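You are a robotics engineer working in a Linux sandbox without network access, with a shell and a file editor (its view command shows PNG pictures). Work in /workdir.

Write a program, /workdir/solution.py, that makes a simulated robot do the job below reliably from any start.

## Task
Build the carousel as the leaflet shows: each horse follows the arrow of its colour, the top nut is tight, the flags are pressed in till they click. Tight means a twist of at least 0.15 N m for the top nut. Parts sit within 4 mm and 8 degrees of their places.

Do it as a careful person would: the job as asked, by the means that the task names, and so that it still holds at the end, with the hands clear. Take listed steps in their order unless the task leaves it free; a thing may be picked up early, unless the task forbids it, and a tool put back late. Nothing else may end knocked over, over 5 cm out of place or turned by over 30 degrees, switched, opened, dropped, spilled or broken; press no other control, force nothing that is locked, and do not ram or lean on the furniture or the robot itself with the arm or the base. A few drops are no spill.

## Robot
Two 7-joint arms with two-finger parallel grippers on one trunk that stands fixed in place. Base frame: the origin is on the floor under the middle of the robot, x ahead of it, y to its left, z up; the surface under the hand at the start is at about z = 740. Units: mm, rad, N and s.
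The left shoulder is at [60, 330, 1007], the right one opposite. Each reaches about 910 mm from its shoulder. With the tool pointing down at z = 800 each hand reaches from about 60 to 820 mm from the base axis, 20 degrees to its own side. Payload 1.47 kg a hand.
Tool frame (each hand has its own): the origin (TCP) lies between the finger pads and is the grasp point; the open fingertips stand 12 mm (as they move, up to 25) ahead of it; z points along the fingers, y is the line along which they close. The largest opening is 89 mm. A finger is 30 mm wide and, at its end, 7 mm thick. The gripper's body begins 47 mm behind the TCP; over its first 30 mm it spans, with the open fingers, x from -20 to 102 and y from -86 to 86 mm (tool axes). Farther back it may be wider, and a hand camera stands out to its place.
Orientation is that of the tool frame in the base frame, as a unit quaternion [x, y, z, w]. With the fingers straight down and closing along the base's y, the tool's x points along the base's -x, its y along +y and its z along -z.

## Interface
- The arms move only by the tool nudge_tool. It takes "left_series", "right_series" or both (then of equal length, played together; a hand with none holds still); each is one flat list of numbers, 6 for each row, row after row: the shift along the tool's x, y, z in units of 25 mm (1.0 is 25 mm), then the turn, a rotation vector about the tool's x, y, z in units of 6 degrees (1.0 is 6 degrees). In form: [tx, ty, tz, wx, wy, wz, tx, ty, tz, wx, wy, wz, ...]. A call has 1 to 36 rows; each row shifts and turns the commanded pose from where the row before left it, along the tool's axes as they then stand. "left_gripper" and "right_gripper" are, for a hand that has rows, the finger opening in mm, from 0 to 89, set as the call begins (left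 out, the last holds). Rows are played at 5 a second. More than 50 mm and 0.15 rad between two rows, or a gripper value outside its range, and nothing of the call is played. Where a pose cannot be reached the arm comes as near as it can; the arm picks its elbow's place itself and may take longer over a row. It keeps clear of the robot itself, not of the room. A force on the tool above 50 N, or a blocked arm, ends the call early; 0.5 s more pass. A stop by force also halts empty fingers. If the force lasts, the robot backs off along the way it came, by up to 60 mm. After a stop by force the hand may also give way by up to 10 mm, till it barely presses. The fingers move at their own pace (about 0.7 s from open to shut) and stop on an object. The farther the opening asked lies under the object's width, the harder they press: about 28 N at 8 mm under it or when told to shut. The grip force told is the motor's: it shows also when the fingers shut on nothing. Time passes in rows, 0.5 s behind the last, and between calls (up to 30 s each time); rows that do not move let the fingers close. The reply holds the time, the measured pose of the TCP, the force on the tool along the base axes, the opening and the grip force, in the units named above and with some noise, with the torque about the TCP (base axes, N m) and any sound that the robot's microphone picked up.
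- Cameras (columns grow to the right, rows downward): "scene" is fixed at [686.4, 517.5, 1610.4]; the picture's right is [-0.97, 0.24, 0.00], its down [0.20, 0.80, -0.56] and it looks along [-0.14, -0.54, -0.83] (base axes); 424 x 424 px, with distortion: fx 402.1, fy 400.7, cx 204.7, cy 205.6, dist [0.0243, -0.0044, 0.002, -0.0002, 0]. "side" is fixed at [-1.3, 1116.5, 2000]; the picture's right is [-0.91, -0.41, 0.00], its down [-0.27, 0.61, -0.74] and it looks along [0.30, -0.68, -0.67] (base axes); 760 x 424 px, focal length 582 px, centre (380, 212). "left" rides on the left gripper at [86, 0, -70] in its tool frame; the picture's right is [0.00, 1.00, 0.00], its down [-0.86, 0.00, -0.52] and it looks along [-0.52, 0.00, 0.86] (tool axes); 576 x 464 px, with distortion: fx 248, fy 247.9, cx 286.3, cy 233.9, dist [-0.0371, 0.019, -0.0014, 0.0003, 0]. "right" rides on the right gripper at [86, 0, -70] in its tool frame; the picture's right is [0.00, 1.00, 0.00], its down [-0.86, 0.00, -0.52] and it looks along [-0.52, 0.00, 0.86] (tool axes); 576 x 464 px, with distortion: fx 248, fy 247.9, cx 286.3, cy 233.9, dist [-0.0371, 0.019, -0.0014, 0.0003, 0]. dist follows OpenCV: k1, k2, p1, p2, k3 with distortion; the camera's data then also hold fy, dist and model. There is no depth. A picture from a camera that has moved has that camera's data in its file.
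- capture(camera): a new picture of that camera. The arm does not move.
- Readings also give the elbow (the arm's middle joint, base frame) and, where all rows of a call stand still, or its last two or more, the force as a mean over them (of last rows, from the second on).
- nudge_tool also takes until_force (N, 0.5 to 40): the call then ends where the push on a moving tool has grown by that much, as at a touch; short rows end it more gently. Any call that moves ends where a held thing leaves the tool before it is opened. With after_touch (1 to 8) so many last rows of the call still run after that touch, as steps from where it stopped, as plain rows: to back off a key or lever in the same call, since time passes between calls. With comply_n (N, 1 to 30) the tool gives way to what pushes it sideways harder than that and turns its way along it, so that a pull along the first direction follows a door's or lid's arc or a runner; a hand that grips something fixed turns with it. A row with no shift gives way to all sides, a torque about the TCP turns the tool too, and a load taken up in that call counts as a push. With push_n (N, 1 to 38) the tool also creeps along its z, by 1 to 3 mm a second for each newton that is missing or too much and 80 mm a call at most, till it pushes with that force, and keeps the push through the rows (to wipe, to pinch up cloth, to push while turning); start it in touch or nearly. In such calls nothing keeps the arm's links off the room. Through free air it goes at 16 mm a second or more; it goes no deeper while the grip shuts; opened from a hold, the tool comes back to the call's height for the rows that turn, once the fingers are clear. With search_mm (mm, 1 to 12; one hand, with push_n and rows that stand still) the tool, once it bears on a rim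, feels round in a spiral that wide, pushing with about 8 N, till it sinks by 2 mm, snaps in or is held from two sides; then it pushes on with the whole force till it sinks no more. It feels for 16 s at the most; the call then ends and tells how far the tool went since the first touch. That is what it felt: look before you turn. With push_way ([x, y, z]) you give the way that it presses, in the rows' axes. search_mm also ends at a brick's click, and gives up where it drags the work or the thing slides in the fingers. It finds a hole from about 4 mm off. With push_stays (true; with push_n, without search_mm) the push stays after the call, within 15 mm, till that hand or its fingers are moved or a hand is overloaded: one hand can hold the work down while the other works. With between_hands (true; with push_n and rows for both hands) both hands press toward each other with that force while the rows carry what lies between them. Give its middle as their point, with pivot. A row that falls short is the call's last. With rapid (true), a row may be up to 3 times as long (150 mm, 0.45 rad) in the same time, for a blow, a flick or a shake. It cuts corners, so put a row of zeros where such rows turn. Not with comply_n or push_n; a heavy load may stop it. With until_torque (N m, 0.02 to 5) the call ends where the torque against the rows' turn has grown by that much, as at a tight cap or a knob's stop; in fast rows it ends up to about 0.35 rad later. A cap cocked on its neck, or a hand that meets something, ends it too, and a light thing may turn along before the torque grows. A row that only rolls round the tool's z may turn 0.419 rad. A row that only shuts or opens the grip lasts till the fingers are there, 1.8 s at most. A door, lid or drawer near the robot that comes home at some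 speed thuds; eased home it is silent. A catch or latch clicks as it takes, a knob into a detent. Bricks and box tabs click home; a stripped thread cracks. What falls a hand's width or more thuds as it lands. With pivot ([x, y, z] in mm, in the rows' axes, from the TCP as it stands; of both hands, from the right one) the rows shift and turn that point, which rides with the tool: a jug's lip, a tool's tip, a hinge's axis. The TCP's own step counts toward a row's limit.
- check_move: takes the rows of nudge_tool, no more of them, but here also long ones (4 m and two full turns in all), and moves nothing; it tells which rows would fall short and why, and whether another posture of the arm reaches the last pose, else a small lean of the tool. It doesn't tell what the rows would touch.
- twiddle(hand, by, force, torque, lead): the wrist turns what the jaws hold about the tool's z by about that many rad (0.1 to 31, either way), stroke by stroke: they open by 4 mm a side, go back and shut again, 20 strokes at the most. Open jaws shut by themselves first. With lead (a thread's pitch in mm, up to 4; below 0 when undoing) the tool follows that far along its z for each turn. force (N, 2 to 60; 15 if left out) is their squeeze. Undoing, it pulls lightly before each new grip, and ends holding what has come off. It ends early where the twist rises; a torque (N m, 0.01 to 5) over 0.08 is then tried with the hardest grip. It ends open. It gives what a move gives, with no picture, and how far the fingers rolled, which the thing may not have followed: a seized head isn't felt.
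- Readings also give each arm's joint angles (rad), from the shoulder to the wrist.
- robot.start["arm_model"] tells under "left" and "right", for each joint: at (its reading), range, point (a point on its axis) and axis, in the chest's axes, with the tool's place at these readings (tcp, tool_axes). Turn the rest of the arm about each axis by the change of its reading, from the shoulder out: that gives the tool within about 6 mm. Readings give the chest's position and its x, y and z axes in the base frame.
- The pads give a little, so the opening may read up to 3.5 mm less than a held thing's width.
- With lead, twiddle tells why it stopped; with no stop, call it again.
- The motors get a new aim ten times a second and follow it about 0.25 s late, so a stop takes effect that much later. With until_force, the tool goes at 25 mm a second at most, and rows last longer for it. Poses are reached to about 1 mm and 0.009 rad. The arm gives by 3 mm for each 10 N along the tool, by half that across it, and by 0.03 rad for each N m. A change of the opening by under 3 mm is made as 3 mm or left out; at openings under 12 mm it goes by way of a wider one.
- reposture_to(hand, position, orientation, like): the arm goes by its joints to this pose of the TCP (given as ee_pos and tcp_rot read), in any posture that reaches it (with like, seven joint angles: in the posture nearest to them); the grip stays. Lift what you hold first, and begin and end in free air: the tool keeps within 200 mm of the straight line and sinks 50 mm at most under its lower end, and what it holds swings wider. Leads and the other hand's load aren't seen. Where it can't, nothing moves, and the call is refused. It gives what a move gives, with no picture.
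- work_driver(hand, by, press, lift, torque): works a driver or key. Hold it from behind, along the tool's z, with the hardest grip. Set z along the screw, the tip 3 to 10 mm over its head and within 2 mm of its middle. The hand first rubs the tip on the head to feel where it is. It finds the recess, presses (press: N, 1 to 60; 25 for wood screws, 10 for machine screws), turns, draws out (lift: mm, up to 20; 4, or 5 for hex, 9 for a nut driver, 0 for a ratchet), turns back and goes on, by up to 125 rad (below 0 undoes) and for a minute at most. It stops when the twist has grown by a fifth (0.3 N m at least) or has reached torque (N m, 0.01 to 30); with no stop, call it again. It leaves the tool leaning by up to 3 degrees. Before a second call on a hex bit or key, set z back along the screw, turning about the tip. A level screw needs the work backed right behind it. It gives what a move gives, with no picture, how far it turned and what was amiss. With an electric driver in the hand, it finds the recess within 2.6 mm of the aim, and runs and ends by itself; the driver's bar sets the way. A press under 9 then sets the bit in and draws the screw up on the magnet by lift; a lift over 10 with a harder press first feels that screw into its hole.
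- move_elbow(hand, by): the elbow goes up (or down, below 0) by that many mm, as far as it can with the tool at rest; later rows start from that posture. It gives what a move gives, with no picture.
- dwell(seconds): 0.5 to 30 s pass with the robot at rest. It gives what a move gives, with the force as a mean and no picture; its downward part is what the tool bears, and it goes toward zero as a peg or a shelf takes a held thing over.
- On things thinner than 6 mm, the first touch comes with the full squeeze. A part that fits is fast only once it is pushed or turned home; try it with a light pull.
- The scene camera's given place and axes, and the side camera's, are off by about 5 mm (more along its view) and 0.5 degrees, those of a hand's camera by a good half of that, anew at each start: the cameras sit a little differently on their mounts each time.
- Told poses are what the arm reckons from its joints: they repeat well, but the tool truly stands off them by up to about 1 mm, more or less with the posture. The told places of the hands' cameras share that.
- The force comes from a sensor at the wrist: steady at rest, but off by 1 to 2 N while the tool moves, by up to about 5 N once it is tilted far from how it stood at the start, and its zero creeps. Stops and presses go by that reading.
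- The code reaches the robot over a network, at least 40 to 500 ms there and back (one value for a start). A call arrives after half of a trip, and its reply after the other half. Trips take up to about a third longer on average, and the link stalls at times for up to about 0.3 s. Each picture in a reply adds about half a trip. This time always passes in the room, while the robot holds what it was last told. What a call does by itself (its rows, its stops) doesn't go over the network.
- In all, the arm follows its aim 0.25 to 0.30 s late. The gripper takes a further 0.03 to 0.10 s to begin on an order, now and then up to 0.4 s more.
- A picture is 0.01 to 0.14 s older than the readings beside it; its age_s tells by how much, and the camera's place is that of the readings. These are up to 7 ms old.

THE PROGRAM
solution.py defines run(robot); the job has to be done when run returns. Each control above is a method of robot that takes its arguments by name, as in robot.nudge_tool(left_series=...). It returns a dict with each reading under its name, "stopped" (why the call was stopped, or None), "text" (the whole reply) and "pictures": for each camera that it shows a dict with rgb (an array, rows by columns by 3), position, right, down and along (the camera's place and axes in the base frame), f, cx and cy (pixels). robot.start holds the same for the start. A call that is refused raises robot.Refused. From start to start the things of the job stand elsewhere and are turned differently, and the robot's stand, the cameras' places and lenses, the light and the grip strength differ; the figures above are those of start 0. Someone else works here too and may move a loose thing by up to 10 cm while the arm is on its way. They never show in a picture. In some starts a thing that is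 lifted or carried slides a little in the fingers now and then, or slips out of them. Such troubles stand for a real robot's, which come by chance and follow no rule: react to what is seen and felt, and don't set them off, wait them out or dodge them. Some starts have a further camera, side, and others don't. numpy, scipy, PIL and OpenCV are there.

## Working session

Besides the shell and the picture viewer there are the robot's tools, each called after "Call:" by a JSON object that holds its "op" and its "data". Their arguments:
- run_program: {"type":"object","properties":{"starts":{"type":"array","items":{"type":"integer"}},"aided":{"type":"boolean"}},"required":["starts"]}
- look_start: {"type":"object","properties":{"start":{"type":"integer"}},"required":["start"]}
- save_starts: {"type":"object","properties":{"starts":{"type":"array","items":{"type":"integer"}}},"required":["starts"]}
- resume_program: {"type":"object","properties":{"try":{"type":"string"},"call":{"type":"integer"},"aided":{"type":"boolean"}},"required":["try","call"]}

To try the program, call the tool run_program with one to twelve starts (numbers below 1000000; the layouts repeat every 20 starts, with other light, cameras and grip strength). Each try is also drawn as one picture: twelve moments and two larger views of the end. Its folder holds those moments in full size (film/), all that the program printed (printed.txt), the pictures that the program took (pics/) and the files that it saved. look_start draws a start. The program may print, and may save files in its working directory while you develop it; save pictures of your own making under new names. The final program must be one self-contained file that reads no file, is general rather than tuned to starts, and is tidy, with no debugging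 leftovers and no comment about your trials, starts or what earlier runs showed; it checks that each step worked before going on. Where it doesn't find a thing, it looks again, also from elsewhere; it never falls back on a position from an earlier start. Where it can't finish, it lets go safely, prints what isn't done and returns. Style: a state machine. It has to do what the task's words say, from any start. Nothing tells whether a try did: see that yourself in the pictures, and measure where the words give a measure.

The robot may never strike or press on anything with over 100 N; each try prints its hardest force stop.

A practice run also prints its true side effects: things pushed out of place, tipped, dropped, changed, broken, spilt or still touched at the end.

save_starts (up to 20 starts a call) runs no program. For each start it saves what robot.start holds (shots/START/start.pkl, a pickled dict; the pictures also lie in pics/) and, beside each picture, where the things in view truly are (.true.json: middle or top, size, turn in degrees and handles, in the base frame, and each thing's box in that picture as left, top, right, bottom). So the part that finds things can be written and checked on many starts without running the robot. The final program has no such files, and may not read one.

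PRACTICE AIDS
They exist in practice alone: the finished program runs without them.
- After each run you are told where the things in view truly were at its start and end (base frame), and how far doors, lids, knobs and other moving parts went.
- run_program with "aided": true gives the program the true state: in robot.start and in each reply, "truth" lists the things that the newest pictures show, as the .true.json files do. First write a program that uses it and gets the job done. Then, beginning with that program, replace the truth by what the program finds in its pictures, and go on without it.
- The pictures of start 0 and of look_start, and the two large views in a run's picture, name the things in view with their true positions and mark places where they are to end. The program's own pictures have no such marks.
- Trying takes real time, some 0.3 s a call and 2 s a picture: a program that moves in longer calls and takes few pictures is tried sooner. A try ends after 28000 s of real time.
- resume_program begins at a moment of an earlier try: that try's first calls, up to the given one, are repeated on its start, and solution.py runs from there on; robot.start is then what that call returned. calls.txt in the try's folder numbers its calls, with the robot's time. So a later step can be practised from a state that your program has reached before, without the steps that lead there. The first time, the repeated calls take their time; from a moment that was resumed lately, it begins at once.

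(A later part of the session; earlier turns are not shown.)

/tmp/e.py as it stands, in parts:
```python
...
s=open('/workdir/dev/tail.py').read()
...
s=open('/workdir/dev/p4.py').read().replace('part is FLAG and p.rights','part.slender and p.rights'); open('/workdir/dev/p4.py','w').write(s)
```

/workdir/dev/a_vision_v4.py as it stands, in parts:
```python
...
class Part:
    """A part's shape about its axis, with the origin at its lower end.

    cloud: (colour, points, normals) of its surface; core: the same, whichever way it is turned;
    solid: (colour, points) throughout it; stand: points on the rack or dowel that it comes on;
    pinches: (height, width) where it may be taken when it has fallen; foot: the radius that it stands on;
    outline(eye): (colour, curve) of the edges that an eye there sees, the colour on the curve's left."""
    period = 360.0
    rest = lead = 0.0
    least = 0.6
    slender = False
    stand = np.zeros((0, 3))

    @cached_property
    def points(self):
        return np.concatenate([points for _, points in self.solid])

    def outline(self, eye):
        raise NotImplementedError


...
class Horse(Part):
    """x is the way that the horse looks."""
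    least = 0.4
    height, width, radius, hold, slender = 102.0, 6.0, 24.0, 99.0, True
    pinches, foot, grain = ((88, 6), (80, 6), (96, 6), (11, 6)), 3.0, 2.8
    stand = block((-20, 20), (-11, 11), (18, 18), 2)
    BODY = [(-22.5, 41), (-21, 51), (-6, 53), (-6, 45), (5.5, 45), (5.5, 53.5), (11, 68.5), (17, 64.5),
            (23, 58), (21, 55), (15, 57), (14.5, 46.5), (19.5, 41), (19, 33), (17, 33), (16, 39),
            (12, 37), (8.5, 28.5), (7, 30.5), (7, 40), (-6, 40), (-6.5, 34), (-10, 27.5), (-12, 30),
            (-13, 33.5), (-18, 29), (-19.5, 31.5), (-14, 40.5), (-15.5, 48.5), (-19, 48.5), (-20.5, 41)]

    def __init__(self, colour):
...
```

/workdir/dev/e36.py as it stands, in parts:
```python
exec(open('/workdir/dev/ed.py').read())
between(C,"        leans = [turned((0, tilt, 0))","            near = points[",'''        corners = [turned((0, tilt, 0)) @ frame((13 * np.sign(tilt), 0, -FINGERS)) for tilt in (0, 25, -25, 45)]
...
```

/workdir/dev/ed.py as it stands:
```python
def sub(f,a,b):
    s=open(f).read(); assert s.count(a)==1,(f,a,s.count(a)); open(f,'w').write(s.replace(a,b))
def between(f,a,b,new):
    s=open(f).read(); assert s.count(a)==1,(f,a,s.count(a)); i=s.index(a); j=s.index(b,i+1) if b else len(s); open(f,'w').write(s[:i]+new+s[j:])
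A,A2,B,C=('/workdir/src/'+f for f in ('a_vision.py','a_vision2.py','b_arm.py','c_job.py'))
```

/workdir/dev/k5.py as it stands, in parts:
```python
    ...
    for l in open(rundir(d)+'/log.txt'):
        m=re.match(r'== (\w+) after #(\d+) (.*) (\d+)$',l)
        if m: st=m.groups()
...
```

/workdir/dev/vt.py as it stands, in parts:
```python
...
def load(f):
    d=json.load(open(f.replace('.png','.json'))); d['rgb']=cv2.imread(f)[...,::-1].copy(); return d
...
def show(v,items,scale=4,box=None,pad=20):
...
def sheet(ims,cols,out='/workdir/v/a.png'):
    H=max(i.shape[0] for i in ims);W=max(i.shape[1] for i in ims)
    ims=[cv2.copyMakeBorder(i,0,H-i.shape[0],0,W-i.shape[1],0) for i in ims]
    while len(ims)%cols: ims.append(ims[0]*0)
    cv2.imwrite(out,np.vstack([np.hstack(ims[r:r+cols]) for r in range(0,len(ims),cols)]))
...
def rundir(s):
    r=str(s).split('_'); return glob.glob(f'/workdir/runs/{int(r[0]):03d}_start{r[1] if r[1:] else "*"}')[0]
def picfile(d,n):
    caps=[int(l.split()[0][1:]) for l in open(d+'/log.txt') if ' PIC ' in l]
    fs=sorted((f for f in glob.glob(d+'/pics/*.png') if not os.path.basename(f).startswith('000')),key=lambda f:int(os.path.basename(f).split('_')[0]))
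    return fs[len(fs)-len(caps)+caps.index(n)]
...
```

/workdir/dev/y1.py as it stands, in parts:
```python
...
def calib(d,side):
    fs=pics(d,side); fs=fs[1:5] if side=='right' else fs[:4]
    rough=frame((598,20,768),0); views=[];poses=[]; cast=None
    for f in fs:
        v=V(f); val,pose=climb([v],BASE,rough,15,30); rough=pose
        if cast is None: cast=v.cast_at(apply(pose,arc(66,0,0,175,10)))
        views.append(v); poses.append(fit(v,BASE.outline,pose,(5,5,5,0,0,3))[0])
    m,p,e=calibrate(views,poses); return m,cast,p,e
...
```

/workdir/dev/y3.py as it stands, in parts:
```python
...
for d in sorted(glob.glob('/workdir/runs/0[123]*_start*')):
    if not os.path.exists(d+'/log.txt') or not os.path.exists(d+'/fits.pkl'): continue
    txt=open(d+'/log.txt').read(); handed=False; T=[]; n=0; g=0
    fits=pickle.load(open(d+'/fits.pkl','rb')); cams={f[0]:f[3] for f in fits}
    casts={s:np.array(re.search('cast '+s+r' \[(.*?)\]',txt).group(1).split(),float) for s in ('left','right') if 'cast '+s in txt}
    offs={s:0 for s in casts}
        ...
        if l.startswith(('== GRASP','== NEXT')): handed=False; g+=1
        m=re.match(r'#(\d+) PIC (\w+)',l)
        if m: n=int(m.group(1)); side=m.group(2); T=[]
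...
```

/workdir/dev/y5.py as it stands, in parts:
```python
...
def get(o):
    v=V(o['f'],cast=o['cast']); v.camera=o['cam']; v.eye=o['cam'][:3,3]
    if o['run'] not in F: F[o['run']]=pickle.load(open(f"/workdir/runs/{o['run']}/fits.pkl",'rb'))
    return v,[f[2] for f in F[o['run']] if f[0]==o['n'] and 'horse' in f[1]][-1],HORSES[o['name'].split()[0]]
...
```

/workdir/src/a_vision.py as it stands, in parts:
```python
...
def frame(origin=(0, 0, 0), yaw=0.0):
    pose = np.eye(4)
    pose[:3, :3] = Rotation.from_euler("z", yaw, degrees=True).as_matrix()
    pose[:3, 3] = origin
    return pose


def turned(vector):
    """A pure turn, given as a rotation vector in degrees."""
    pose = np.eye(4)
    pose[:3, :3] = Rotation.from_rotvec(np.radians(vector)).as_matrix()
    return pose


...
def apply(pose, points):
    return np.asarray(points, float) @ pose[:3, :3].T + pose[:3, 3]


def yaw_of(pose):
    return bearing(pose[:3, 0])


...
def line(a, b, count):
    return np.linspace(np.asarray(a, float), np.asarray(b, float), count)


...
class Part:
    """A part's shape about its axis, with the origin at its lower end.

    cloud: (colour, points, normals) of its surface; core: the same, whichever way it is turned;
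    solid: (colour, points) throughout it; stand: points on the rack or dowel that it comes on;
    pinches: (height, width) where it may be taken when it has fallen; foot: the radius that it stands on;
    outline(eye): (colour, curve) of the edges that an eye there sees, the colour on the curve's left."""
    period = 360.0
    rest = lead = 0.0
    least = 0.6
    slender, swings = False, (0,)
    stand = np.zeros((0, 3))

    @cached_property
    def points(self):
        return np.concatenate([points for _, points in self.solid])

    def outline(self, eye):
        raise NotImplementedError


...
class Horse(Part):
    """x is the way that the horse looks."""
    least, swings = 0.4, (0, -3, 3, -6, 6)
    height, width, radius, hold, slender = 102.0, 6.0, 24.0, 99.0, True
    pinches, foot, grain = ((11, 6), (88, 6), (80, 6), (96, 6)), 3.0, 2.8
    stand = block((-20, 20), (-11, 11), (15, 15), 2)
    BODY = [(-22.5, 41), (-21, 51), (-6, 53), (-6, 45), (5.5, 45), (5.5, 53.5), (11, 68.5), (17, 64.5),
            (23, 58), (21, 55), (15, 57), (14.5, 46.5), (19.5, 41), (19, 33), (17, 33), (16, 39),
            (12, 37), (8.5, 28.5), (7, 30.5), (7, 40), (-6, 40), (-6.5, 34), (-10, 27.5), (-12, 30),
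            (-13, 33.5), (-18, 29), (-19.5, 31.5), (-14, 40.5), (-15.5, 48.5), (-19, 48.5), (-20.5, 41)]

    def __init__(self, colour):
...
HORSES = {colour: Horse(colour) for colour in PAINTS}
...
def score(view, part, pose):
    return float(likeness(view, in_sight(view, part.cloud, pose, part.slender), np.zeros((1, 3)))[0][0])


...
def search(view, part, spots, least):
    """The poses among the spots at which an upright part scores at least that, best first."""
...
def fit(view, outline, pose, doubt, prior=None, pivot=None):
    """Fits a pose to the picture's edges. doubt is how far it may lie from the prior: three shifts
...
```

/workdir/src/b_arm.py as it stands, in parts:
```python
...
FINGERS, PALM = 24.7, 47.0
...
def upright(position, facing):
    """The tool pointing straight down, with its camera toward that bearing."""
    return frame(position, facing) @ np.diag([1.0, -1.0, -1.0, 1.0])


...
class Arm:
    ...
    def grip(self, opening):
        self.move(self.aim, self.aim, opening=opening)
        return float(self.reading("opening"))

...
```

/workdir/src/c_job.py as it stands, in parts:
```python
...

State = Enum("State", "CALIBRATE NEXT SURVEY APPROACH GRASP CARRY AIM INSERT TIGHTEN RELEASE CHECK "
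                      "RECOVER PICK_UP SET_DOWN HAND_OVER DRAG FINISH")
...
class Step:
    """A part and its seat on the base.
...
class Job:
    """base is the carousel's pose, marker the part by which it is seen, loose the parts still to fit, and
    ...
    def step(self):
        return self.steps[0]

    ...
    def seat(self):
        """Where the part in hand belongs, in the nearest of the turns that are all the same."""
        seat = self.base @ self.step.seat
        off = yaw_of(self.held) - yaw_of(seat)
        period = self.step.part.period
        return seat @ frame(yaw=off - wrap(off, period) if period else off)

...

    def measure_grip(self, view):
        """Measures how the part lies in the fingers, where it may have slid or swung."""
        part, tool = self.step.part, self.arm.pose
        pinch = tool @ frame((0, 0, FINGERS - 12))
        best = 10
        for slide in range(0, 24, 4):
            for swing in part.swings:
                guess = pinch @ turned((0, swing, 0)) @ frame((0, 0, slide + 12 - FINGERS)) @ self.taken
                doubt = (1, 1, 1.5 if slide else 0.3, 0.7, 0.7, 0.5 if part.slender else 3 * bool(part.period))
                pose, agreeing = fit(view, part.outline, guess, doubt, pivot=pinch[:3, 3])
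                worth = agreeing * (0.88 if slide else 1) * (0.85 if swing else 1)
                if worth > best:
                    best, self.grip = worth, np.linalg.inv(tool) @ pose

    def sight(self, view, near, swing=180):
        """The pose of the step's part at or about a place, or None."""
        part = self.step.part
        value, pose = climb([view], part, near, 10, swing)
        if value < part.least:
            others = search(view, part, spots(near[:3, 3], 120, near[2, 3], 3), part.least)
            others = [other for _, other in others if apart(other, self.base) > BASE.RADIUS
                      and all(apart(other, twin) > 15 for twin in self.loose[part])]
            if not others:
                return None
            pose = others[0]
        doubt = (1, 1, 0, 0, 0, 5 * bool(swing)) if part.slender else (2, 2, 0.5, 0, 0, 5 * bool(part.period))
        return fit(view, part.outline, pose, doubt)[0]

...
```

```bash
cd /workdir; python3 - <<'E'
exec(open('/workdir/dev/ed.py').read())
between(C,'''    def measure_grip(self, view):''','''    def sight(self''','''    def measure_grip(self, view):
        """Measures how the part lies in the fingers, where it may have slid or, if it is a horse, gone askew."""
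        def moved(slide, swing=0):
            return pinch @ turned((0, swing, 0)) @ frame((0, 0, slide + 12 - FINGERS)) @ self.taken

        part, tool = self.step.part, self.arm.pose
        pinch, roll = tool @ frame((0, 0, FINGERS - 12)), 0.5 if part.slender else 3 * bool(part.period)
        guesses = [(1, moved(0), (1, 1, 0.3, 0.7, 0.7, roll))]
        guesses += [(0.88, moved(slide), (1, 1, 1.5, 0.7, 0.7, roll)) for slide in range(4, 24, 4)]
        if isinstance(part, Horse):
            askew = (2.5, 2.5, 2, 1.5, 1.5, 1)
            guesses += [(0.85, moved(*way), askew) for way in product(range(-6, 24, 6), (0, -3.5, 3.5, -7, 7))]
            guesses += [(0.9, self.held, askew)]
        best = 10
        for trust, guess, doubt in guesses:
            pose, agreeing = fit(view, part.outline, guess, doubt, pivot=pinch[:3, 3])
            if trust * agreeing > best:
                best, self.grip = trust * agreeing, np.linalg.inv(tool) @ pose

''')
sub(A,'''    slender, swings = False, (0,)
''','''    slender = False
''')
sub(A,'''    least, swings = 0.4, (0, -3, 3, -6, 6)
''','''    least = 0.4
''')
E
cat > dev/y7.py <<'E'
exec(open("/workdir/dev/y5.py").read().split("\nif __name__")[0])
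def sw(g): return np.degrees(np.arctan2(g[0,2],-g[2,2]))
def nominal(p,t,z):
    for f in (90,-90):
        g=np.linalg.inv(upright((0,0,z),f))
        if np.trace(g[:3,:3].T@(np.linalg.inv(t)@p)[:3,:3])>2: return g
class A: pass
job=Job.__new__(Job); job.arm=A()
def start(part,g): job.steps=[Step(part,frame(),0,33,90)]; job.taken=g.copy(); job.grip=g.copy()
def meas(v,t):
    job.arm.pose=t; job.measure_grip(v); q=job.grip; c=apply(q,(0,0,51)); return f"tip {q[0,3]:5.1f} {q[1,3]:4.1f} {q[2,3]:5.1f} sw {sw(q):4.1f} c {c[0]:5.1f} {c[2]:5.1f}"
if __name__=='__main__':
  mode=sys.argv[1]; last=None
  if mode=='0':
    d=rundir('35_131'); m,cast,base,e=calib(d,'right'); start(HORSES['pink'],np.linalg.inv(upright((0,0,101),-90)))
    for n in (236,239,241,243,252,261,263):
        v=V(f'{d}/pics/{n}_right.png',m,cast); print(n,meas(v,tool(v)))
    for o in [o for o in D if o['handed']]:
        v,p,part=get(o)
        if (o['run'],o['g'])!=last: start(part,nominal(p,o['tool'],101)); last=(o['run'],o['g']); print()
        c=apply(np.linalg.inv(o['tool']),o['centre']); print(f"{o['run'][9:]} {o['n']} true c {c[0]:5.1f} {c[2]:5.1f} |",meas(v,o['tool']),flush=True)
  else:
    sel=[o for o in D if not o['handed']]; groups=sorted({(o['run'],o['g']) for o in sel}); groups=[g for i,g in enumerate(groups) if i%4==0 or any(o['grip'][2]>101 for o in sel if (o['run'],o['g'])==g)]
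    for o in sel:
        if (o['run'],o['g']) not in groups: continue
        v,p,part=get(o)
        if (o['run'],o['g'])!=last:
            g=nominal(p,o['tool'],98.8); g[0,3]=-0.3; start(part,g); last=(o['run'],o['g'])
        c=apply(np.linalg.inv(o['tool']),o['centre']); s=meas(v,o['tool']); dd=job.grip[:3,3]-o['grip']
        print(f"{o['run']} {o['n']} true c {c[0]:5.1f} {c[2]:5.1f} |",s,'diff',dd.round(1),'***' if np.abs(dd).max()>1 else '',flush=True)
E
export OMP_NUM_THREADS=1 OPENBLAS_NUM_THREADS=1; time (python3 dev/y7.py 0 > v/o0.txt & python3 dev/y7.py 1 > v/o1.txt; wait); grep -v '^$' v/o0.txt; wc -l v/o1.txt; grep '\*\*\*' v/o1.txt; awk -F'diff' '{print $2}' v/o1.txt | tr -d '[]*' | python3 -c "
import sys,numpy as np; a=np.array([l.split() for l in sys.stdin],float); print(a.mean(0),a.std(0))"
```

```text
236 tip  -2.7 -0.7 100.3 sw  4.5 c   1.3  49.4
239 tip  -2.5 -0.3  99.9 sw  5.8 c   2.7  49.2
241 tip  -2.3 -0.4  99.4 sw  5.9 c   2.9  48.7
243 tip  -2.8 -0.2  99.6 sw  6.4 c   2.8  49.0
252 tip  -3.7  0.3  98.9 sw  6.8 c   2.4  48.3
261 tip  -6.0 -0.2  98.7 sw  7.6 c   0.7  48.1
263 tip  -5.9 -0.0  98.2 sw  8.2 c   1.4  47.7
100 163 true c   0.0  46.6 | tip  -2.1  0.7 100.9 sw  0.8 c  -1.4  49.9
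100 165 true c  -0.3  47.2 | tip  -1.9  0.5 100.9 sw  0.8 c  -1.1  49.9
100 306 true c   0.2  47.2 | tip  -0.8  0.5 100.8 sw  0.3 c  -0.5  49.8
100 308 true c  -0.1  48.0 | tip  -0.1  1.0  99.5 sw  0.8 c   0.6  48.5
100 366 true c  -0.5  48.1 | tip  -2.1  0.1 100.8 sw  1.0 c  -1.2  49.8
100 368 true c  -0.5  54.6 | tip   0.1  0.4 105.8 sw -0.0 c   0.1  54.8
100 460 true c  -2.7  47.3 | tip  -2.8  0.1  98.4 sw  1.1 c  -1.8  47.4
100 462 true c  -3.3  47.8 | tip  -3.2 -0.2  98.8 sw  1.1 c  -2.2  47.8
100 523 true c   2.1  47.9 | tip   0.5  0.4 101.0 sw -0.0 c   0.4  50.0
100 525 true c   2.2  47.8 | tip   0.6  0.0 101.1 sw  0.0 c   0.7  50.1
102 133 true c  -0.5  50.3 | tip  -0.1 -0.7 101.0 sw  0.6 c   0.5  50.0
102 135 true c  -0.4  50.3 | tip   0.3  0.1 101.2 sw  0.7 c   1.0  50.2
102 209 true c  -1.8  50.9 | tip  -0.4 -0.1 101.2 sw  0.7 c   0.2  50.2
102 211 true c  -2.5  51.3 | tip  -1.1 -0.4 100.9 sw  0.6 c  -0.6  49.9
102 357 true c  -2.7  48.6 | tip  -3.4 -0.0  98.9 sw  0.8 c  -2.7  47.9
102 359 true c  -2.4  49.5 | tip  -3.8  0.3  99.8 sw  0.9 c  -3.0  48.8
102 361 true c  -2.5  49.2 | tip  -3.3  0.1 100.0 sw  0.5 c  -2.9  49.0
102 467 true c   1.6  48.5 | tip  -0.4  0.3 100.9 sw  0.5 c   0.0  49.9
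102 469 true c   1.3  48.5 | tip  -0.7 -0.4 101.0 sw  0.4 c  -0.4  50.0
103 210 true c   0.9  49.0 | tip   0.1  0.8 101.0 sw  0.6 c   0.6  50.0
103 212 true c   1.3  49.8 | tip  -0.2  0.9 101.0 sw  0.5 c   0.2  50.0
103 274 true c   1.1  48.3 | tip  -3.1  0.8  98.5 sw  4.8 c   1.2  47.7
103 276 true c   0.5  48.6 | tip  -3.0  1.0  98.3 sw  4.9 c   1.3  47.5
103 278 true c   0.8  48.9 | tip  -3.4  1.1  98.4 sw  4.8 c   0.9  47.6
103 280 true c   1.1  49.5 | tip  -3.1  1.2  98.8 sw  4.8 c   1.2  48.0
103 288 true c   1.7  47.9 | tip  -1.6  1.3  98.7 sw  3.8 c   1.8  47.8
103 290 true c   1.3  47.9 | tip  -1.4  1.1  98.5 sw  3.9 c   2.1  47.6
103 298 true c   3.1  47.8 | tip   1.8  1.4 101.0 sw -0.7 c   1.2  50.0
103 300 true c   3.1  47.5 | tip   2.7  1.2  97.9 sw -0.2 c   2.5  46.9
103 306 true c   3.8  47.0 | tip   6.5  1.7  97.2 sw -2.0 c   4.7  46.2
103 308 true c   3.8  47.3 | tip   6.7  1.4  97.1 sw -2.1 c   4.8  46.2
103 310 true c   4.5  47.1 | tip   6.0  1.0  97.1 sw -1.8 c   4.5  46.1
103 402 true c  -3.0  46.9 | tip  -3.4 -1.0  97.0 sw  0.7 c  -2.8  46.0
103 404 true c  -3.7  47.2 | tip  -3.6 -1.0  97.8 sw  0.3 c  -3.3  46.8
103 406 true c  -3.1  47.6 | tip  -3.6 -0.5  97.4 sw  0.6 c  -3.1  46.4
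103 516 true c  -0.8  48.5 | tip  -1.6  0.3 100.7 sw  0.1 c  -1.5  49.7
103 518 true c  -0.1  48.9 | tip  -2.5 -0.3  98.3 sw  0.4 c  -2.2  47.3
103 520 true c  -0.8  49.2 | tip  -1.2  0.1 100.7 sw  0.1 c  -1.2  49.7
103 522 true c  -1.0  48.6 | tip  -0.9 -0.2  99.0 sw  0.4 c  -0.6  48.0
103 581 true c   0.5  47.8 | tip   0.6  0.4 100.8 sw -1.0 c  -0.4  49.8
103 583 true c   0.8  48.3 | tip   1.0  0.6 100.8 sw -1.2 c  -0.1  49.8
104 153 true c   1.4  49.4 | tip   4.0 -0.4  97.6 sw -0.6 c   3.5  46.6
104 155 true c   1.1  49.3 | tip   3.3 -0.3  98.6 sw -0.7 c   2.7  47.6
104 395 true c  -0.3  49.0 | tip  -1.8  2.4 100.8 sw -0.0 c  -1.8  49.8
104 397 true c  -0.0  48.9 | tip  -1.7  2.0 100.8 sw -0.2 c  -1.9  49.8
81 v/o1.txt
018_start0 61 true c   1.7  49.3 | tip  -0.3 -1.8  98.9 sw  0.9 c   0.5  47.9 diff [ 0.  -1.5  0.5] ***
018_start0 63 true c   1.6  49.3 | tip  -0.5 -1.3 102.4 sw  0.0 c  -0.5  51.4 diff [-0.8 -1.1  4. ] ***
018_start0 71 true c   0.7  49.5 | tip  -0.5 -1.3 101.7 sw  0.2 c  -0.3  50.7 diff [-1.  -1.   3.3] ***
018_start0 73 true c   1.5  48.9 | tip   1.1 -1.5  99.1 sw  0.7 c   1.7  48.1 diff [ 1.5 -1.2  0.7] ***
018_start0 124 true c   1.6  50.0 | tip   0.4  1.7 101.8 sw -0.2 c   0.3  50.8 diff [-0.3  1.6  3. ] ***
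018_start0 126 true c   1.7  53.0 | tip   0.8  1.2 103.4 sw -0.2 c   0.6  52.4 diff [0.4 1.4 1.4] ***
018_start0 166 true c  -1.3  48.9 | tip  -1.7  0.1  98.8 sw  0.5 c  -1.2  47.8 diff [-1.6  0.   0.2] ***
018_start0 176 true c  -1.0  55.5 | tip  -1.8 -0.8 105.7 sw  0.6 c  -1.3  54.7 diff [-1.6 -0.2  1. ] ***
018_start0 178 true c  -1.7  55.7 | tip  -1.8 -0.5 105.7 sw  0.3 c  -1.6  54.7 diff [-1.   0.3 -0.1] ***
018_start0 180 true c  -1.6  55.7 | tip  -1.9 -0.1 106.0 sw  0.3 c  -1.7  55.0 diff [-1.7  0.   1.6] ***
018_start10 104 true c   0.1  46.4 | tip   0.5 -1.1  97.0 sw  0.8 c   1.2  46.0 diff [ 0.7 -1.  -1.7] ***
018_start11 101 true c  -0.7  52.5 | tip  -1.1 -0.1 104.3 sw  1.7 c   0.4  53.3 diff [ 0.4  1.  -0.9] ***
018_start11 103 true c  -1.1  53.2 | tip  -1.3  0.9 104.1 sw  1.7 c   0.2  53.1 diff [ 0.1  1.7 -1. ] ***
018_start11 142 true c  -2.9  47.4 | tip  -2.8 -1.5  98.7 sw  1.2 c  -1.8  47.8 diff [-1.3 -0.6 -0. ] ***
018_start11 144 true c  -3.1  47.4 | tip  -2.7 -1.6  98.6 sw  1.1 c  -1.7  47.6 diff [-1.5 -0.6 -0.1] ***
018_start11 151 true c  -3.2  46.7 | tip  -2.0 -1.8  98.7 sw  0.4 c  -1.6  47.7 diff [-0.2 -0.6 -2. ] ***
018_start11 153 true c  -2.3  46.5 | tip  -1.8 -1.3  98.6 sw  0.5 c  -1.4  47.6 diff [-1.1 -0.2 -0.1] ***
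018_start11 155 true c  -3.3  46.8 | tip  -2.0 -1.5  98.6 sw  0.3 c  -1.7  47.6 diff [-1.4 -0.5 -0.1] ***
018_start4 105 true c   0.5  49.7 | tip  -0.8  1.6 100.8 sw  0.8 c  -0.1  49.8 diff [-0.   1.1  1.8] ***
018_start4 107 true c   0.5  49.9 | tip  -1.0  1.7 100.6 sw  0.7 c  -0.3  49.6 diff [-0.3  1.4  1.6] ***
018_start6 60 true c  -1.7  48.9 | tip  -2.8  0.4  98.9 sw  1.1 c  -1.8  47.9 diff [-2.3  0.8 -0.2] ***
018_start6 62 true c  -1.7  49.9 | tip  -3.2  0.2  98.9 sw  1.1 c  -2.2  47.9 diff [-2.4  0.5 -0.3] ***
018_start6 142 true c   1.2  49.4 | tip   1.5  1.0  99.0 sw  0.5 c   1.9  48.0 diff [ 1.8  1.2 -0.2] ***
018_start6 144 true c   0.5  49.3 | tip   0.8  0.7  99.0 sw  0.6 c   1.3  48.0 diff [ 1.3  1.3 -0.1] ***
018_start7 63 true c  -0.3  54.5 | tip  -1.0 -0.3 107.4 sw  0.7 c  -0.3  56.4 diff [ 0.  -0.1  2.3] ***
018_start7 65 true c  -0.2  54.5 | tip  -1.1 -0.1 108.1 sw  0.9 c  -0.3  57.1 diff [ 0.8 -0.1  1.3] ***
018_start7 67 true c  -0.7  54.8 | tip  -1.0 -0.0 108.1 sw  0.9 c  -0.2  57.1 diff [0.9 0.  1.3] ***
018_start7 107 true c  -1.8  48.5 | tip  -1.5  1.2  99.1 sw  1.1 c  -0.4  48.1 diff [ 0.4  1.1 -2. ] ***
018_start7 109 true c  -1.7  47.8 | tip  -1.8  1.4  99.0 sw  1.0 c  -0.9  48.0 diff [-1.5  0.9  0.6] ***
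018_start7 111 true c  -1.1  48.1 | tip  -1.6  1.4  99.0 sw  0.9 c  -0.8  48.0 diff [-1.   1.2  0.6] ***
018_start7 113 true c  -1.2  48.2 | tip  -1.3  1.4  99.0 sw  0.8 c  -0.6  48.0 diff [-1.   0.9  0.6] ***
018_start9 86 true c   1.0  50.0 | tip   0.8 -1.5  99.0 sw  0.6 c   1.3  48.0 diff [ 1.2 -1.  -0.2] ***
021_start0 394 true c   1.7  49.5 | tip   1.4  0.4  99.2 sw  0.7 c   2.0  48.2 diff [1.4 0.4 0.2] ***
021_start0 396 true c   2.3  48.7 | tip   0.8  0.6  99.9 sw  1.3 c   1.9  48.9 diff [ 2.2  1.  -1.5] ***
021_start0 446 true c   1.6  48.7 | tip   0.5  1.1  99.2 sw  0.5 c   1.0  48.2 diff [0.1 1.3 0.6] ***
021_start0 448 true c   1.3  54.5 | tip   1.8  1.6 105.1 sw -0.5 c   1.3  54.1 diff [ 2.1  1.8 -1.3] ***
021_start0 450 true c   1.2  55.2 | tip  -0.0  1.2 106.8 sw  0.2 c   0.1  55.8 diff [0.1 1.2 0.6] ***
021_start0 641 true c  -1.8  49.0 | tip  -1.5 -0.2  98.9 sw  0.8 c  -0.8  47.9 diff [-1.3 -0.1 -0.4] ***
021_start0 693 true c   0.8  56.0 | tip  -0.9 -0.9 107.2 sw  0.2 c  -0.8  56.2 diff [-1.4 -0.9  1.8] ***
021_start0 695 true c   0.2  56.0 | tip  -0.7 -1.2 108.1 sw  0.1 c  -0.6  57.1 diff [-0.9 -0.7  2.2] ***
021_start1 794 true c  -0.1  48.4 | tip  -0.9  1.4  98.9 sw  0.5 c  -0.5  47.9 diff [-0.8  1.4 -0.3] ***
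021_start1 796 true c  -0.1  48.0 | tip  -1.2  1.3  98.8 sw  0.5 c  -0.7  47.8 diff [-1.   1.5 -0.3] ***
024_start2 85 true c   0.3  50.8 | tip   0.5  1.5 104.0 sw  0.9 c   1.3  53.0 diff [1.3 1.6 4.6] ***
024_start2 87 true c   1.1  50.5 | tip   0.9  1.5 101.9 sw  1.4 c   2.1  50.9 diff [2.  1.4 2.5] ***
024_start2 172 true c  -1.5  51.1 | tip  -1.6 -2.8 101.8 sw  1.4 c  -0.3  50.8 diff [-0.1 -2.8  2.3] ***
024_start2 174 true c  -1.1  50.8 | tip  -2.1 -2.7 103.0 sw  1.0 c  -1.2  52.0 diff [-0.5 -2.7  3.5] ***
024_start3 82 true c   1.9  48.4 | tip   1.4  0.9  98.9 sw  0.6 c   2.0  47.9 diff [2.  0.9 0. ] ***
024_start3 84 true c   1.9  48.7 | tip   0.8  1.4  98.9 sw  0.8 c   1.5  47.9 diff [ 2.9  1.4 -2.4] ***
024_start3 86 true c   2.0  48.3 | tip   1.2  1.5  98.9 sw  0.7 c   1.8  47.9 diff [2.  1.6 0. ] ***
024_start3 88 true c   1.9  48.7 | tip   1.4  1.2  99.0 sw  0.7 c   2.1  48.0 diff [2.1 1.2 0.1] ***
024_start3 128 true c  -3.2  48.6 | tip  -3.5  1.7  98.6 sw  1.1 c  -2.5  47.6 diff [-3.2  1.6 -0.2] ***
024_start3 130 true c  -2.5  48.5 | tip  -4.1  2.0  98.5 sw  1.2 c  -3.0  47.5 diff [-3.7  1.8 -0.3] ***
026_start4 84 true c   1.1  48.1 | tip   1.1  0.2  99.0 sw  0.5 c   1.6  48.0 diff [ 1.3 -0.1  0.3] ***
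026_start4 86 true c   1.3  47.7 | tip   1.0  0.7  99.0 sw  0.5 c   1.4  48.0 diff [1.2 0.6 0.2] ***
026_start4 170 true c  -1.3  47.2 | tip  -1.1 -1.8  98.9 sw  0.6 c  -0.6  47.9 diff [-0.2 -1.9  0.1] ***
026_start4 172 true c  -1.1  47.8 | tip  -1.5 -1.8  98.8 sw  0.5 c  -1.0  47.8 diff [-0.7 -1.9  0.1] ***
027_start6 772 true c   0.5  48.7 | tip  -0.3 -0.3  99.0 sw  0.6 c   0.3  48.0 diff [-0.1 -1.3 -0.2] ***
027_start7 1449 true c  -2.4  48.3 | tip  -2.4 -0.6  98.9 sw  1.2 c  -1.3  47.9 diff [-1.4 -0.2  0.2] ***
027_start7 1451 true c  -2.8  47.4 | tip  -2.7 -0.9  98.9 sw  1.2 c  -1.6  47.9 diff [-0.2 -0.3 -2.4] ***
027_start7 1455 true c  -2.4  47.7 | tip  -2.7 -0.9  99.4 sw  2.0 c  -0.9  48.5 diff [-2.4 -0.4  0.8] ***
027_start7 1908 true c  -0.0  49.1 | tip  -0.1 -1.7 102.0 sw  0.4 c   0.3  51.1 diff [-0.2 -1.2  2.8] ***
027_start7 1910 true c   0.4  53.1 | tip  -0.0 -2.0 104.9 sw  0.3 c   0.3  53.9 diff [ 0.9 -1.2 -0.9] ***
027_start7 1912 true c  -0.3  53.1 | tip  -0.5 -2.3 106.1 sw  0.4 c  -0.2  55.1 diff [ 0.5 -1.4  0.4] ***
027_start7 1919 true c   2.0  53.1 | tip   2.5 -1.7 105.4 sw -0.8 c   1.8  54.4 diff [-0.1 -1.1  1.4] ***
027_start7 1921 true c   1.9  52.4 | tip   5.3 -1.8 105.2 sw -3.1 c   2.6  54.2 diff [ 0.4 -1.   1.2] ***
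033_start103 457 true c   0.3  47.3 | tip  -0.8 -2.2  98.6 sw  0.6 c  -0.3  47.6 diff [-0.7 -2.3 -0.2] ***
033_start103 459 true c   0.6  47.8 | tip  -0.4 -1.6  98.6 sw  0.7 c   0.2  47.6 diff [-0.3 -2.  -0.2] ***
033_start104 447 true c  -0.2  49.4 | tip  -1.4  1.7  98.9 sw  1.0 c  -0.6  47.9 diff [-1.4  1.6 -0.5] ***
033_start104 449 true c  -0.5  49.1 | tip  -1.5  2.0  99.0 sw  0.9 c  -0.7  48.0 diff [-1.5  1.9 -0.4] ***
[-0.1308642   0.01604938  0.41111111] [1.28116864 1.1786639  1.32609144]
real	2m36.840s
user	4m9.171s
sys	0m1.679s
```

```bash
cd /workdir; cat > dev/y8.py <<'E'
exec(open("/workdir/dev/y7.py").read().split("\nif __name__")[0])
def old(self, eye):
    near = np.sign(eye[1])
    def edge(colour, y, start, end, count):
        return colour, line((start[0], y * near, start[1]), (end[0], y * near, end[1]), count)[::int(-near)]
    rear, front = (-3 if eye[0] * way > 3 else 3 for way in (-1, 1))
    return [edge("gold", 3, (-1.5, 0), (1.5, 0), 7), edge("gold", 4.5, (-3, 45), (3, 45), 5),
            edge("gold", rear, (-3, 28), (-3, 3), 11), edge("gold", front, (3, 3), (3, 28), 11),
            edge(self.colour, -4, (-8, 52.7), (-19, 51.3), 6), edge(self.colour, -4, (22, 59), (17.5, 64), 4)]
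rows=[];seat=[]
ds=sorted(glob.glob('/workdir/runs/03[0-4]_start*')+glob.glob('/workdir/runs/029_start*'))[int(sys.argv[1])::2]
for d in ds:
    if not os.path.exists(d+'/log.txt'): continue
    txt=open(d+'/log.txt').read(); fits=pickle.load(open(d+'/fits.pkl','rb'))
    casts={s:np.array(re.search('cast '+s+r' \[(.*?)\]',txt).group(1).split(),float) for s in ('left','right') if 'cast '+s in txt}
    if not casts: continue
    k=0
    for l in txt.split('\n'):
        m=re.match(r'== (\w+)',l)
        if m: state=m.group(1)
        m=re.match(r'#(\d+) PIC (\w+)',l)
        if m: n=int(m.group(1)); side=m.group(2)
        m=re.match(r' +fit (\w+) horse',l)
        if m and state in('APPROACH','GRASP'):
            part=HORSES[m.group(1)]; fs=[f for f in fits if f[0]==n and 'horse' in f[1]]
            if len(fs)<2: continue
            v=V(picfile(d,n),cast=casts[side]); v.camera=fs[-1][3]; v.eye=v.camera[:3,3]; c=fs[0][2]
            doubt=(1,1,0,0,0,5*(state=='APPROACH'))
            a,na=fit(v,lambda e:old(part,e),c,doubt); b,nb=fit(v,part.outline,c,doubt)
            e=np.linalg.inv(a)@b; rows.append((state=='GRASP',*e[:2,3],yaw_of(e),na,nb))
            if np.abs(e[:2,3]).max()>0.9: print(d[-12:],n,state,e[:2,3],round(yaw_of(e),1),na,nb)
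            if state=='GRASP':
                k+=1
                if k%3==0:
                    t=tool(v); g=np.linalg.inv(t)@b; start(part,g); job.arm.pose=t; job.measure_grip(v); seat.append((job.held-b)[2,3])
r=np.array(rows)
for g in (0,1): print(g,len(r[r[:,0]==g]),r[r[:,0]==g].mean(0),r[r[:,0]==g].std(0))
print(np.array(seat).round(1))
E
export OMP_NUM_THREADS=1 OPENBLAS_NUM_THREADS=1; time (python3 dev/y8.py 0 > v/o0.txt & python3 dev/y8.py 1 > v/o1.txt; wait); cat v/o0.txt v/o1.txt
```

```text
033_start103 230 GRASP [ 1.76 -0.04] 0.0 13 16
0 76 [ 0.   -0.04  0.02  0.08 21.63 29.16] [0.   0.23 0.03 0.31 4.91 4.77]
1 75 [ 1.   -0.08  0.    0.   15.56 22.87] [0.   0.26 0.08 0.   3.95 4.6 ]
[-0.2 -1.2 -0.9 -0.9 -0.3  0.2 -1.  -1.7 -0.3 -0.3 -1.1 -0.2 -0.5 -1.8 -0.3 -1.2 -0.5  0.7 -0.1  0.7 -0.2  0.1 -0.1  0.7]
033_start102 147 APPROACH [-2.22 -0.01] -2.7 10 4
033_start102 155 APPROACH [-2.52  0.51] -5.5 7 8
0 83 [ 0.   -0.14  0.04  0.05 21.43 28.05] [0.   0.43 0.08 0.93 5.94 7.44]
1 77 [ 1.   -0.09  0.    0.   15.49 22.52] [0.   0.2  0.07 0.   4.71 5.3 ]
[-1.  -0.3 -0.4 -0.3 -1.6 -1.7 -1.8 -1.1  0.3 -0.  -0.7 -0.6 -0.3 -1.5 -0.7  0.  -0.   0.   0.3 -1.  -0.8  1.2 -2.8  0.1]
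real	1m29.927s
user	2m44.318s
sys	0m5.257s
```

```bash
cd /workdir; cat > dev/y9.py <<'E'
exec(open("/workdir/dev/y8.py").read().split("\nrows=")[0])
ims=[]
for r,n in (('33_103',230),('33_102',147),('33_102',155)):
    d=rundir(r); txt=open(d+'/log.txt').read(); fits=pickle.load(open(d+'/fits.pkl','rb')); f=picfile(d,n); side='left' if 'left' in f else 'right'
    cast=np.array(re.search('cast '+side+r' \[(.*?)\]',txt).group(1).split(),float)
    fs=[x for x in fits if x[0]==n and 'horse' in x[1]]; part=PARTS[fs[0][1]]; v=V(f,cast=cast); v.camera=fs[-1][3]; v.eye=v.camera[:3,3]; c=fs[0][2]
    doubt=(1,1,0,0,0,5*(n!=230)); a,_=fit(v,lambda e:old(part,e),c,doubt); b,_=fit(v,part.outline,c,doubt)
    ims+= [show(v,[(lambda e:old(part,e),a)],box=400),show(v,[(part.outline,b)],box=400)]
    i=txt.index(f'#{n} PIC'); print(txt[i:i+420].split('\n#')[0],'\n  new',P(b))
sheet(ims,2)
E
python3 dev/y9.py
```

```text
#230 PIC left
      T teal horse [574.0, 172.0, 800.0] -90.0 6
   climb teal horse 0.57 [573.04 172.01 749.9 ] y-93.4 l[0. 0.] d [-0.52  0.98  0.  ]
   fit teal horse 13 [573.44 174.54 749.9 ] y-93.4 l[0. 0.] d [0.4  2.52 0.  ] 
  new [573.29 172.78 749.9 ] yaw -93.4 lean [ 0. -0.]
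#147 PIC left
      T teal horse [568.0, 171.0, 800.0] -90.0 6
   climb teal horse 0.59 [567.   168.39 750.17] y105.0 l[0. 0.] d [-0.37 -5.38  0.  ]
   fit teal horse 10 [565.52 170.74 750.17] y104.1 l[-0.  0.] d [-1.48  2.35 -0.  ] 
  new [566.07 168.6  750.17] yaw 101.4 lean [-0. -0.]
#155 PIC left
      T teal horse [568.0, 171.0, 800.0] -90.0 6
   climb teal horse 0.58 [566.28 168.27 750.17] y107.4 l[-0.  0.] d [-2.27 -2.35  0.  ]
   fit teal horse 7 [565.13 170.71 750.17] y106.3 l[-0.  0.] d [-1.15  2.44 -0.  ] 
  new [565.35 168.15 750.17] yaw 100.8 lean [-0.  0.]
```

View /workdir/v/a.png

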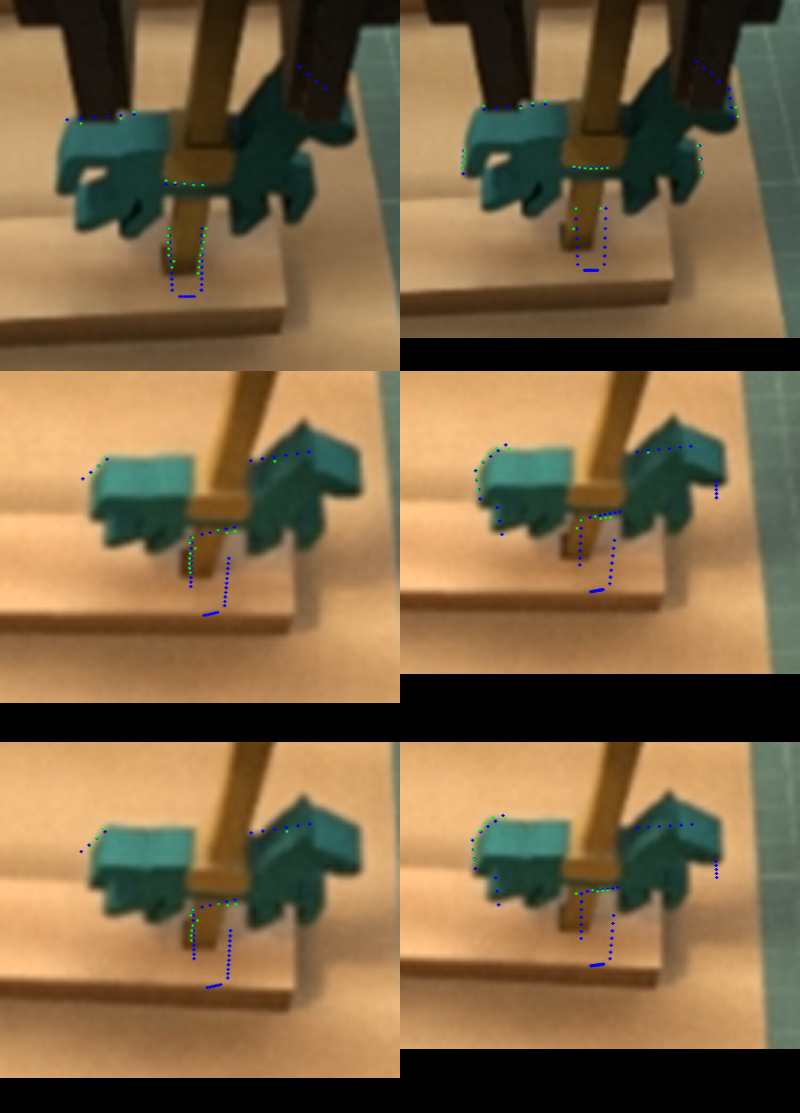

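```bash
cd /workdir; awk '/^#14[2-9] |^#1[5-9][0-9] /{p=1} /^#200 /{p=0} p' runs/033_start102/log.txt | grep -v '^#.* \(nudg\|repo\)' | cut -c1-200 | head -70; awk '/^#22[0-9] /{p=1} /^#245 /{p=0} p' runs/033_start103/log.txt | grep -v '^#.* \(nudg\|repo\)' | cut -c1-200 | head -30
```

```text
#142 PIC right
      T white horse [572.0, -26.0, 804.0] -30.0 0
   locate base 185 (first 185 max 185) [598.58  18.67 769.17] y-0.6 l[0. 0.] d [-0.4   0.21 -0.  ] True
   climb white horse 0.73 [572.08 -28.07 754.17] y-29.1 l[0. 0.] d [ 0.5  -1.12  0.  ]
== NEXT after #142 teal horse 14
== APPROACH after #142 teal horse 14
#147 PIC left
      T teal horse [568.0, 171.0, 800.0] -90.0 6
   climb teal horse 0.59 [567.   168.39 750.17] y105.0 l[0. 0.] d [-0.37 -5.38  0.  ]
   fit teal horse 10 [565.52 170.74 750.17] y104.1 l[-0.  0.] d [-1.48  2.35 -0.  ]
#151 PIC left
      T teal horse [568.0, 171.0, 800.0] -90.0 6
   climb teal horse 0.68 [569.98 169.21 750.17] y-85.5 l[ 0. -0.] d [ 4.46 -1.53  0.  ]
   fit teal horse 21 [568.55 170.62 750.17] y-87.6 l[ 0. -0.] d [-1.43  1.41  0.  ]
#155 PIC left
      T teal horse [568.0, 171.0, 800.0] -90.0 6
   climb teal horse 0.58 [566.28 168.27 750.17] y107.4 l[-0.  0.] d [-2.27 -2.35  0.  ]
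   fit teal horse 7 [565.13 170.71 750.17] y106.3 l[-0.  0.] d [-1.15  2.44 -0.  ]
#159 PIC left
      T teal horse [568.0, 171.0, 800.0] -90.0 6
   climb teal horse 0.7 [569.14 168.05 750.17] y-91.4 l[ 0. -0.] d [ 4.01 -2.66  0.  ]
   fit teal horse 20 [568.3  169.8  750.17] y-87.8 l[ 0. -0.] d [-0.85  1.74 -0.  ]
#163 PIC left
      T teal horse [568.0, 171.0, 800.0] -90.0 6
   climb teal horse 0.6 [566.49 168.6  750.17] y-98.6 l[ 0. -0.] d [-1.8 -1.2  0. ]
   fit teal horse 21 [568.06 170.87 750.17] y-92.1 l[ 0. -0.] d [1.57 2.27 0.  ]
== GRASP after #163 teal horse 14
#166 PIC left
      T teal horse [568.0, 171.0, 800.0] -90.0 6
   climb teal horse 0.54 [566.53 169.27 750.17] y-92.1 l[ 0. -0.] d [-1.53 -1.6   0.  ]
   fit teal horse 8 [567.09 169.71 750.17] y-92.1 l[ 0. -0.] d [0.56 0.43 0.  ]
== CARRY after #169 teal horse 14
   INJECT at [592.34 124.26 985.89]
== RECOVER after #173 teal horse 14
#176 PIC left
      MOVED teal horse [617. 101. 783.] -64.0 51
#178 PIC left
#180 PIC left
#182 PIC left
  > find 0.61 [599. 138. 749.] ax52@-64 y114 TRUE [617.0, 101.0, 783.0] tilt 51 err [-0.  2. -2.] 7s
#185 PIC left
#187 PIC left
#189 PIC left
#191 PIC left
  > refine 0.61 [600. 135. 751.] ax50@-63 y-62 TRUE [617.0, 101.0, 783.0] tilt 51 err [ 1. -1.  0.] 5s
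  > settled [600. 135. 752.] ax50@-63 y-62 0s
== PICK_UP after #191 teal horse 14
  > plan_pinch left [601. 132. 782.] tilt40@118 cam-63 m34 w6 op20 rights True 9s
  > travel True [601. 132. 892.] tilt40@118 cam-63 0s
== HAND_OVER after #197 teal horse 14
#220 PIC right
      T white horse [574.0, -27.0, 804.0] -30.0 0
   locate base 192 (first 192 max 192) [600.95  18.61 768.9 ] y-1.4 l[0. 0.] d [ 0.15 -2.27 -0.  ] True
   climb white horse 0.8 [572.84 -27.33 753.9 ] y-35.1 l[0. 0.] d [-0.51 -0.7   0.  ]
== NEXT after #220 teal horse 14
== APPROACH after #220 teal horse 14
#225 PIC left
      T teal horse [574.0, 172.0, 800.0] -90.0 6
   climb teal horse 0.66 [572.89 170.72 749.9 ] y-95.4 l[0. 0.] d [ 4.93 -4.31  0.  ]
   fit teal horse 14 [574.47 170.83 749.9 ] y-94.1 l[0. 0.] d [1.58 0.12 0.  ]
#227 PIC left
      T teal horse [574.0, 172.0, 800.0] -90.0 6
   climb teal horse 0.65 [571.96 170.83 749.9 ] y-94.1 l[0. 0.] d [-2.51  0.    0.  ]
   fit teal horse 15 [573.56 171.03 749.9 ] y-93.4 l[0. 0.] d [1.6 0.2 0. ]
== GRASP after #227 teal horse 14
#230 PIC left
      T teal horse [574.0, 172.0, 800.0] -90.0 6
   climb teal horse 0.57 [573.04 172.01 749.9 ] y-93.4 l[0. 0.] d [-0.52  0.98  0.  ]
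   fit teal horse 13 [573.44 174.54 749.9 ] y-93.4 l[0. 0.] d [0.4  2.52 0.  ]
== CARRY after #233 teal horse 14
   INJECT at [608.75 103.65 984.45]
== RECOVER after #237 teal horse 14
#240 PIC left
      MOVED teal horse [628. 158. 758.] -15.0 86
#242 PIC left
#244 PIC left
```

```bash
cd /workdir; cat > dev/y10.py <<'E'
exec(open("/workdir/dev/y7.py").read().split("\nif __name__")[0])
ask=(2.5, 2.5, 2, 1.5, 1.5, 1); last=None; R=[];W=[]
first=[]
for o in D:
    if (o['run'],o['g'])!=last: first.append(o); last=(o['run'],o['g'])
for i,o in enumerate(first[int(sys.argv[1])::2]):
    v,p,part=get(o)
    c=[fit(v,part.outline,p@frame(yaw=t),ask)[1] for t in (0,180)]; s=[score(v,part,p@frame(yaw=t)) for t in (0,180)]
    R.append((c[0]-c[1],s[0]-s[1]))
    if i%3==0:
        g=nominal(p,o['tool'],101 if o['handed'] else 98.8)@frame(yaw=180); start(part,g); meas(v,o['tool']); q=job.held
        c=[fit(v,part.outline,q@frame(yaw=t),ask)[1] for t in (0,180)]; s=[score(v,part,q@frame(yaw=t)) for t in (0,180)]
        W.append((c[0]-c[1],s[0]-s[1]))
R,W=np.array(R),np.array(W)
print('right',np.sort(R[:,0]),np.sort(R[:,1])); print('wrong',np.sort(W[:,0]),np.sort(W[:,1]))
E
export OMP_NUM_THREADS=1 OPENBLAS_NUM_THREADS=1; time (python3 dev/y10.py 0 > v/o0.txt & python3 dev/y10.py 1 > v/o1.txt; wait); cat v/o0.txt v/o1.txt
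```

```text
right [ 6.  8. 10. 11. 12. 12. 12. 12. 13. 13. 13. 13. 13. 13. 13. 13. 14. 14. 14. 15. 15. 16. 16. 16. 16. 16. 16. 16. 16. 16. 16. 16. 17. 17. 17. 17. 17. 17. 17. 17. 17. 17. 17. 17. 17. 17. 17. 18. 18.
 18. 19. 19. 19.] [0.02 0.04 0.04 0.04 0.05 0.05 0.05 0.05 0.05 0.06 0.06 0.06 0.07 0.07 0.07 0.07 0.07 0.07 0.07 0.07 0.07 0.07 0.07 0.07 0.07 0.08 0.08 0.08 0.08 0.08 0.08 0.08 0.08 0.08 0.08 0.09 0.09 0.09 0.09
 0.09 0.09 0.09 0.09 0.09 0.09 0.09 0.09 0.1  0.1  0.11 0.11 0.11 0.11]
wrong [-18. -18. -17. -17. -17. -17. -16. -16. -16. -15. -14. -14. -14. -14. -13. -12. -11. -10.] [-0.08 -0.08 -0.08 -0.07 -0.07 -0.07 -0.06 -0.06 -0.06 -0.06 -0.06 -0.05 -0.05 -0.05 -0.04 -0.04 -0.03 -0.03]
right [ 9. 11. 12. 12. 12. 12. 13. 13. 13. 13. 13. 13. 13. 14. 14. 14. 14. 14. 14. 14. 15. 15. 15. 15. 15. 16. 16. 16. 16. 16. 16. 16. 16. 16. 16. 16. 17. 17. 17. 17. 17. 17. 17. 17. 17. 17. 18. 18. 18.
 18. 18. 19.] [0.03 0.03 0.03 0.04 0.04 0.04 0.05 0.05 0.05 0.05 0.05 0.06 0.06 0.06 0.06 0.06 0.06 0.07 0.07 0.07 0.07 0.07 0.07 0.07 0.07 0.07 0.07 0.07 0.07 0.07 0.07 0.07 0.08 0.08 0.08 0.08 0.08 0.08 0.08
 0.08 0.08 0.09 0.09 0.09 0.09 0.09 0.1  0.1  0.1  0.1  0.1  0.11]
wrong [-18. -18. -17. -16. -16. -16. -16. -15. -15. -14. -14. -13. -13. -12. -12. -12. -12. -11.] [-0.12 -0.1  -0.1  -0.1  -0.1  -0.09 -0.09 -0.09 -0.09 -0.09 -0.09 -0.08 -0.08 -0.08 -0.07 -0.06 -0.04 -0.02]
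real	0m53.164s
user	1m40.919s
sys	0m1.063s
```

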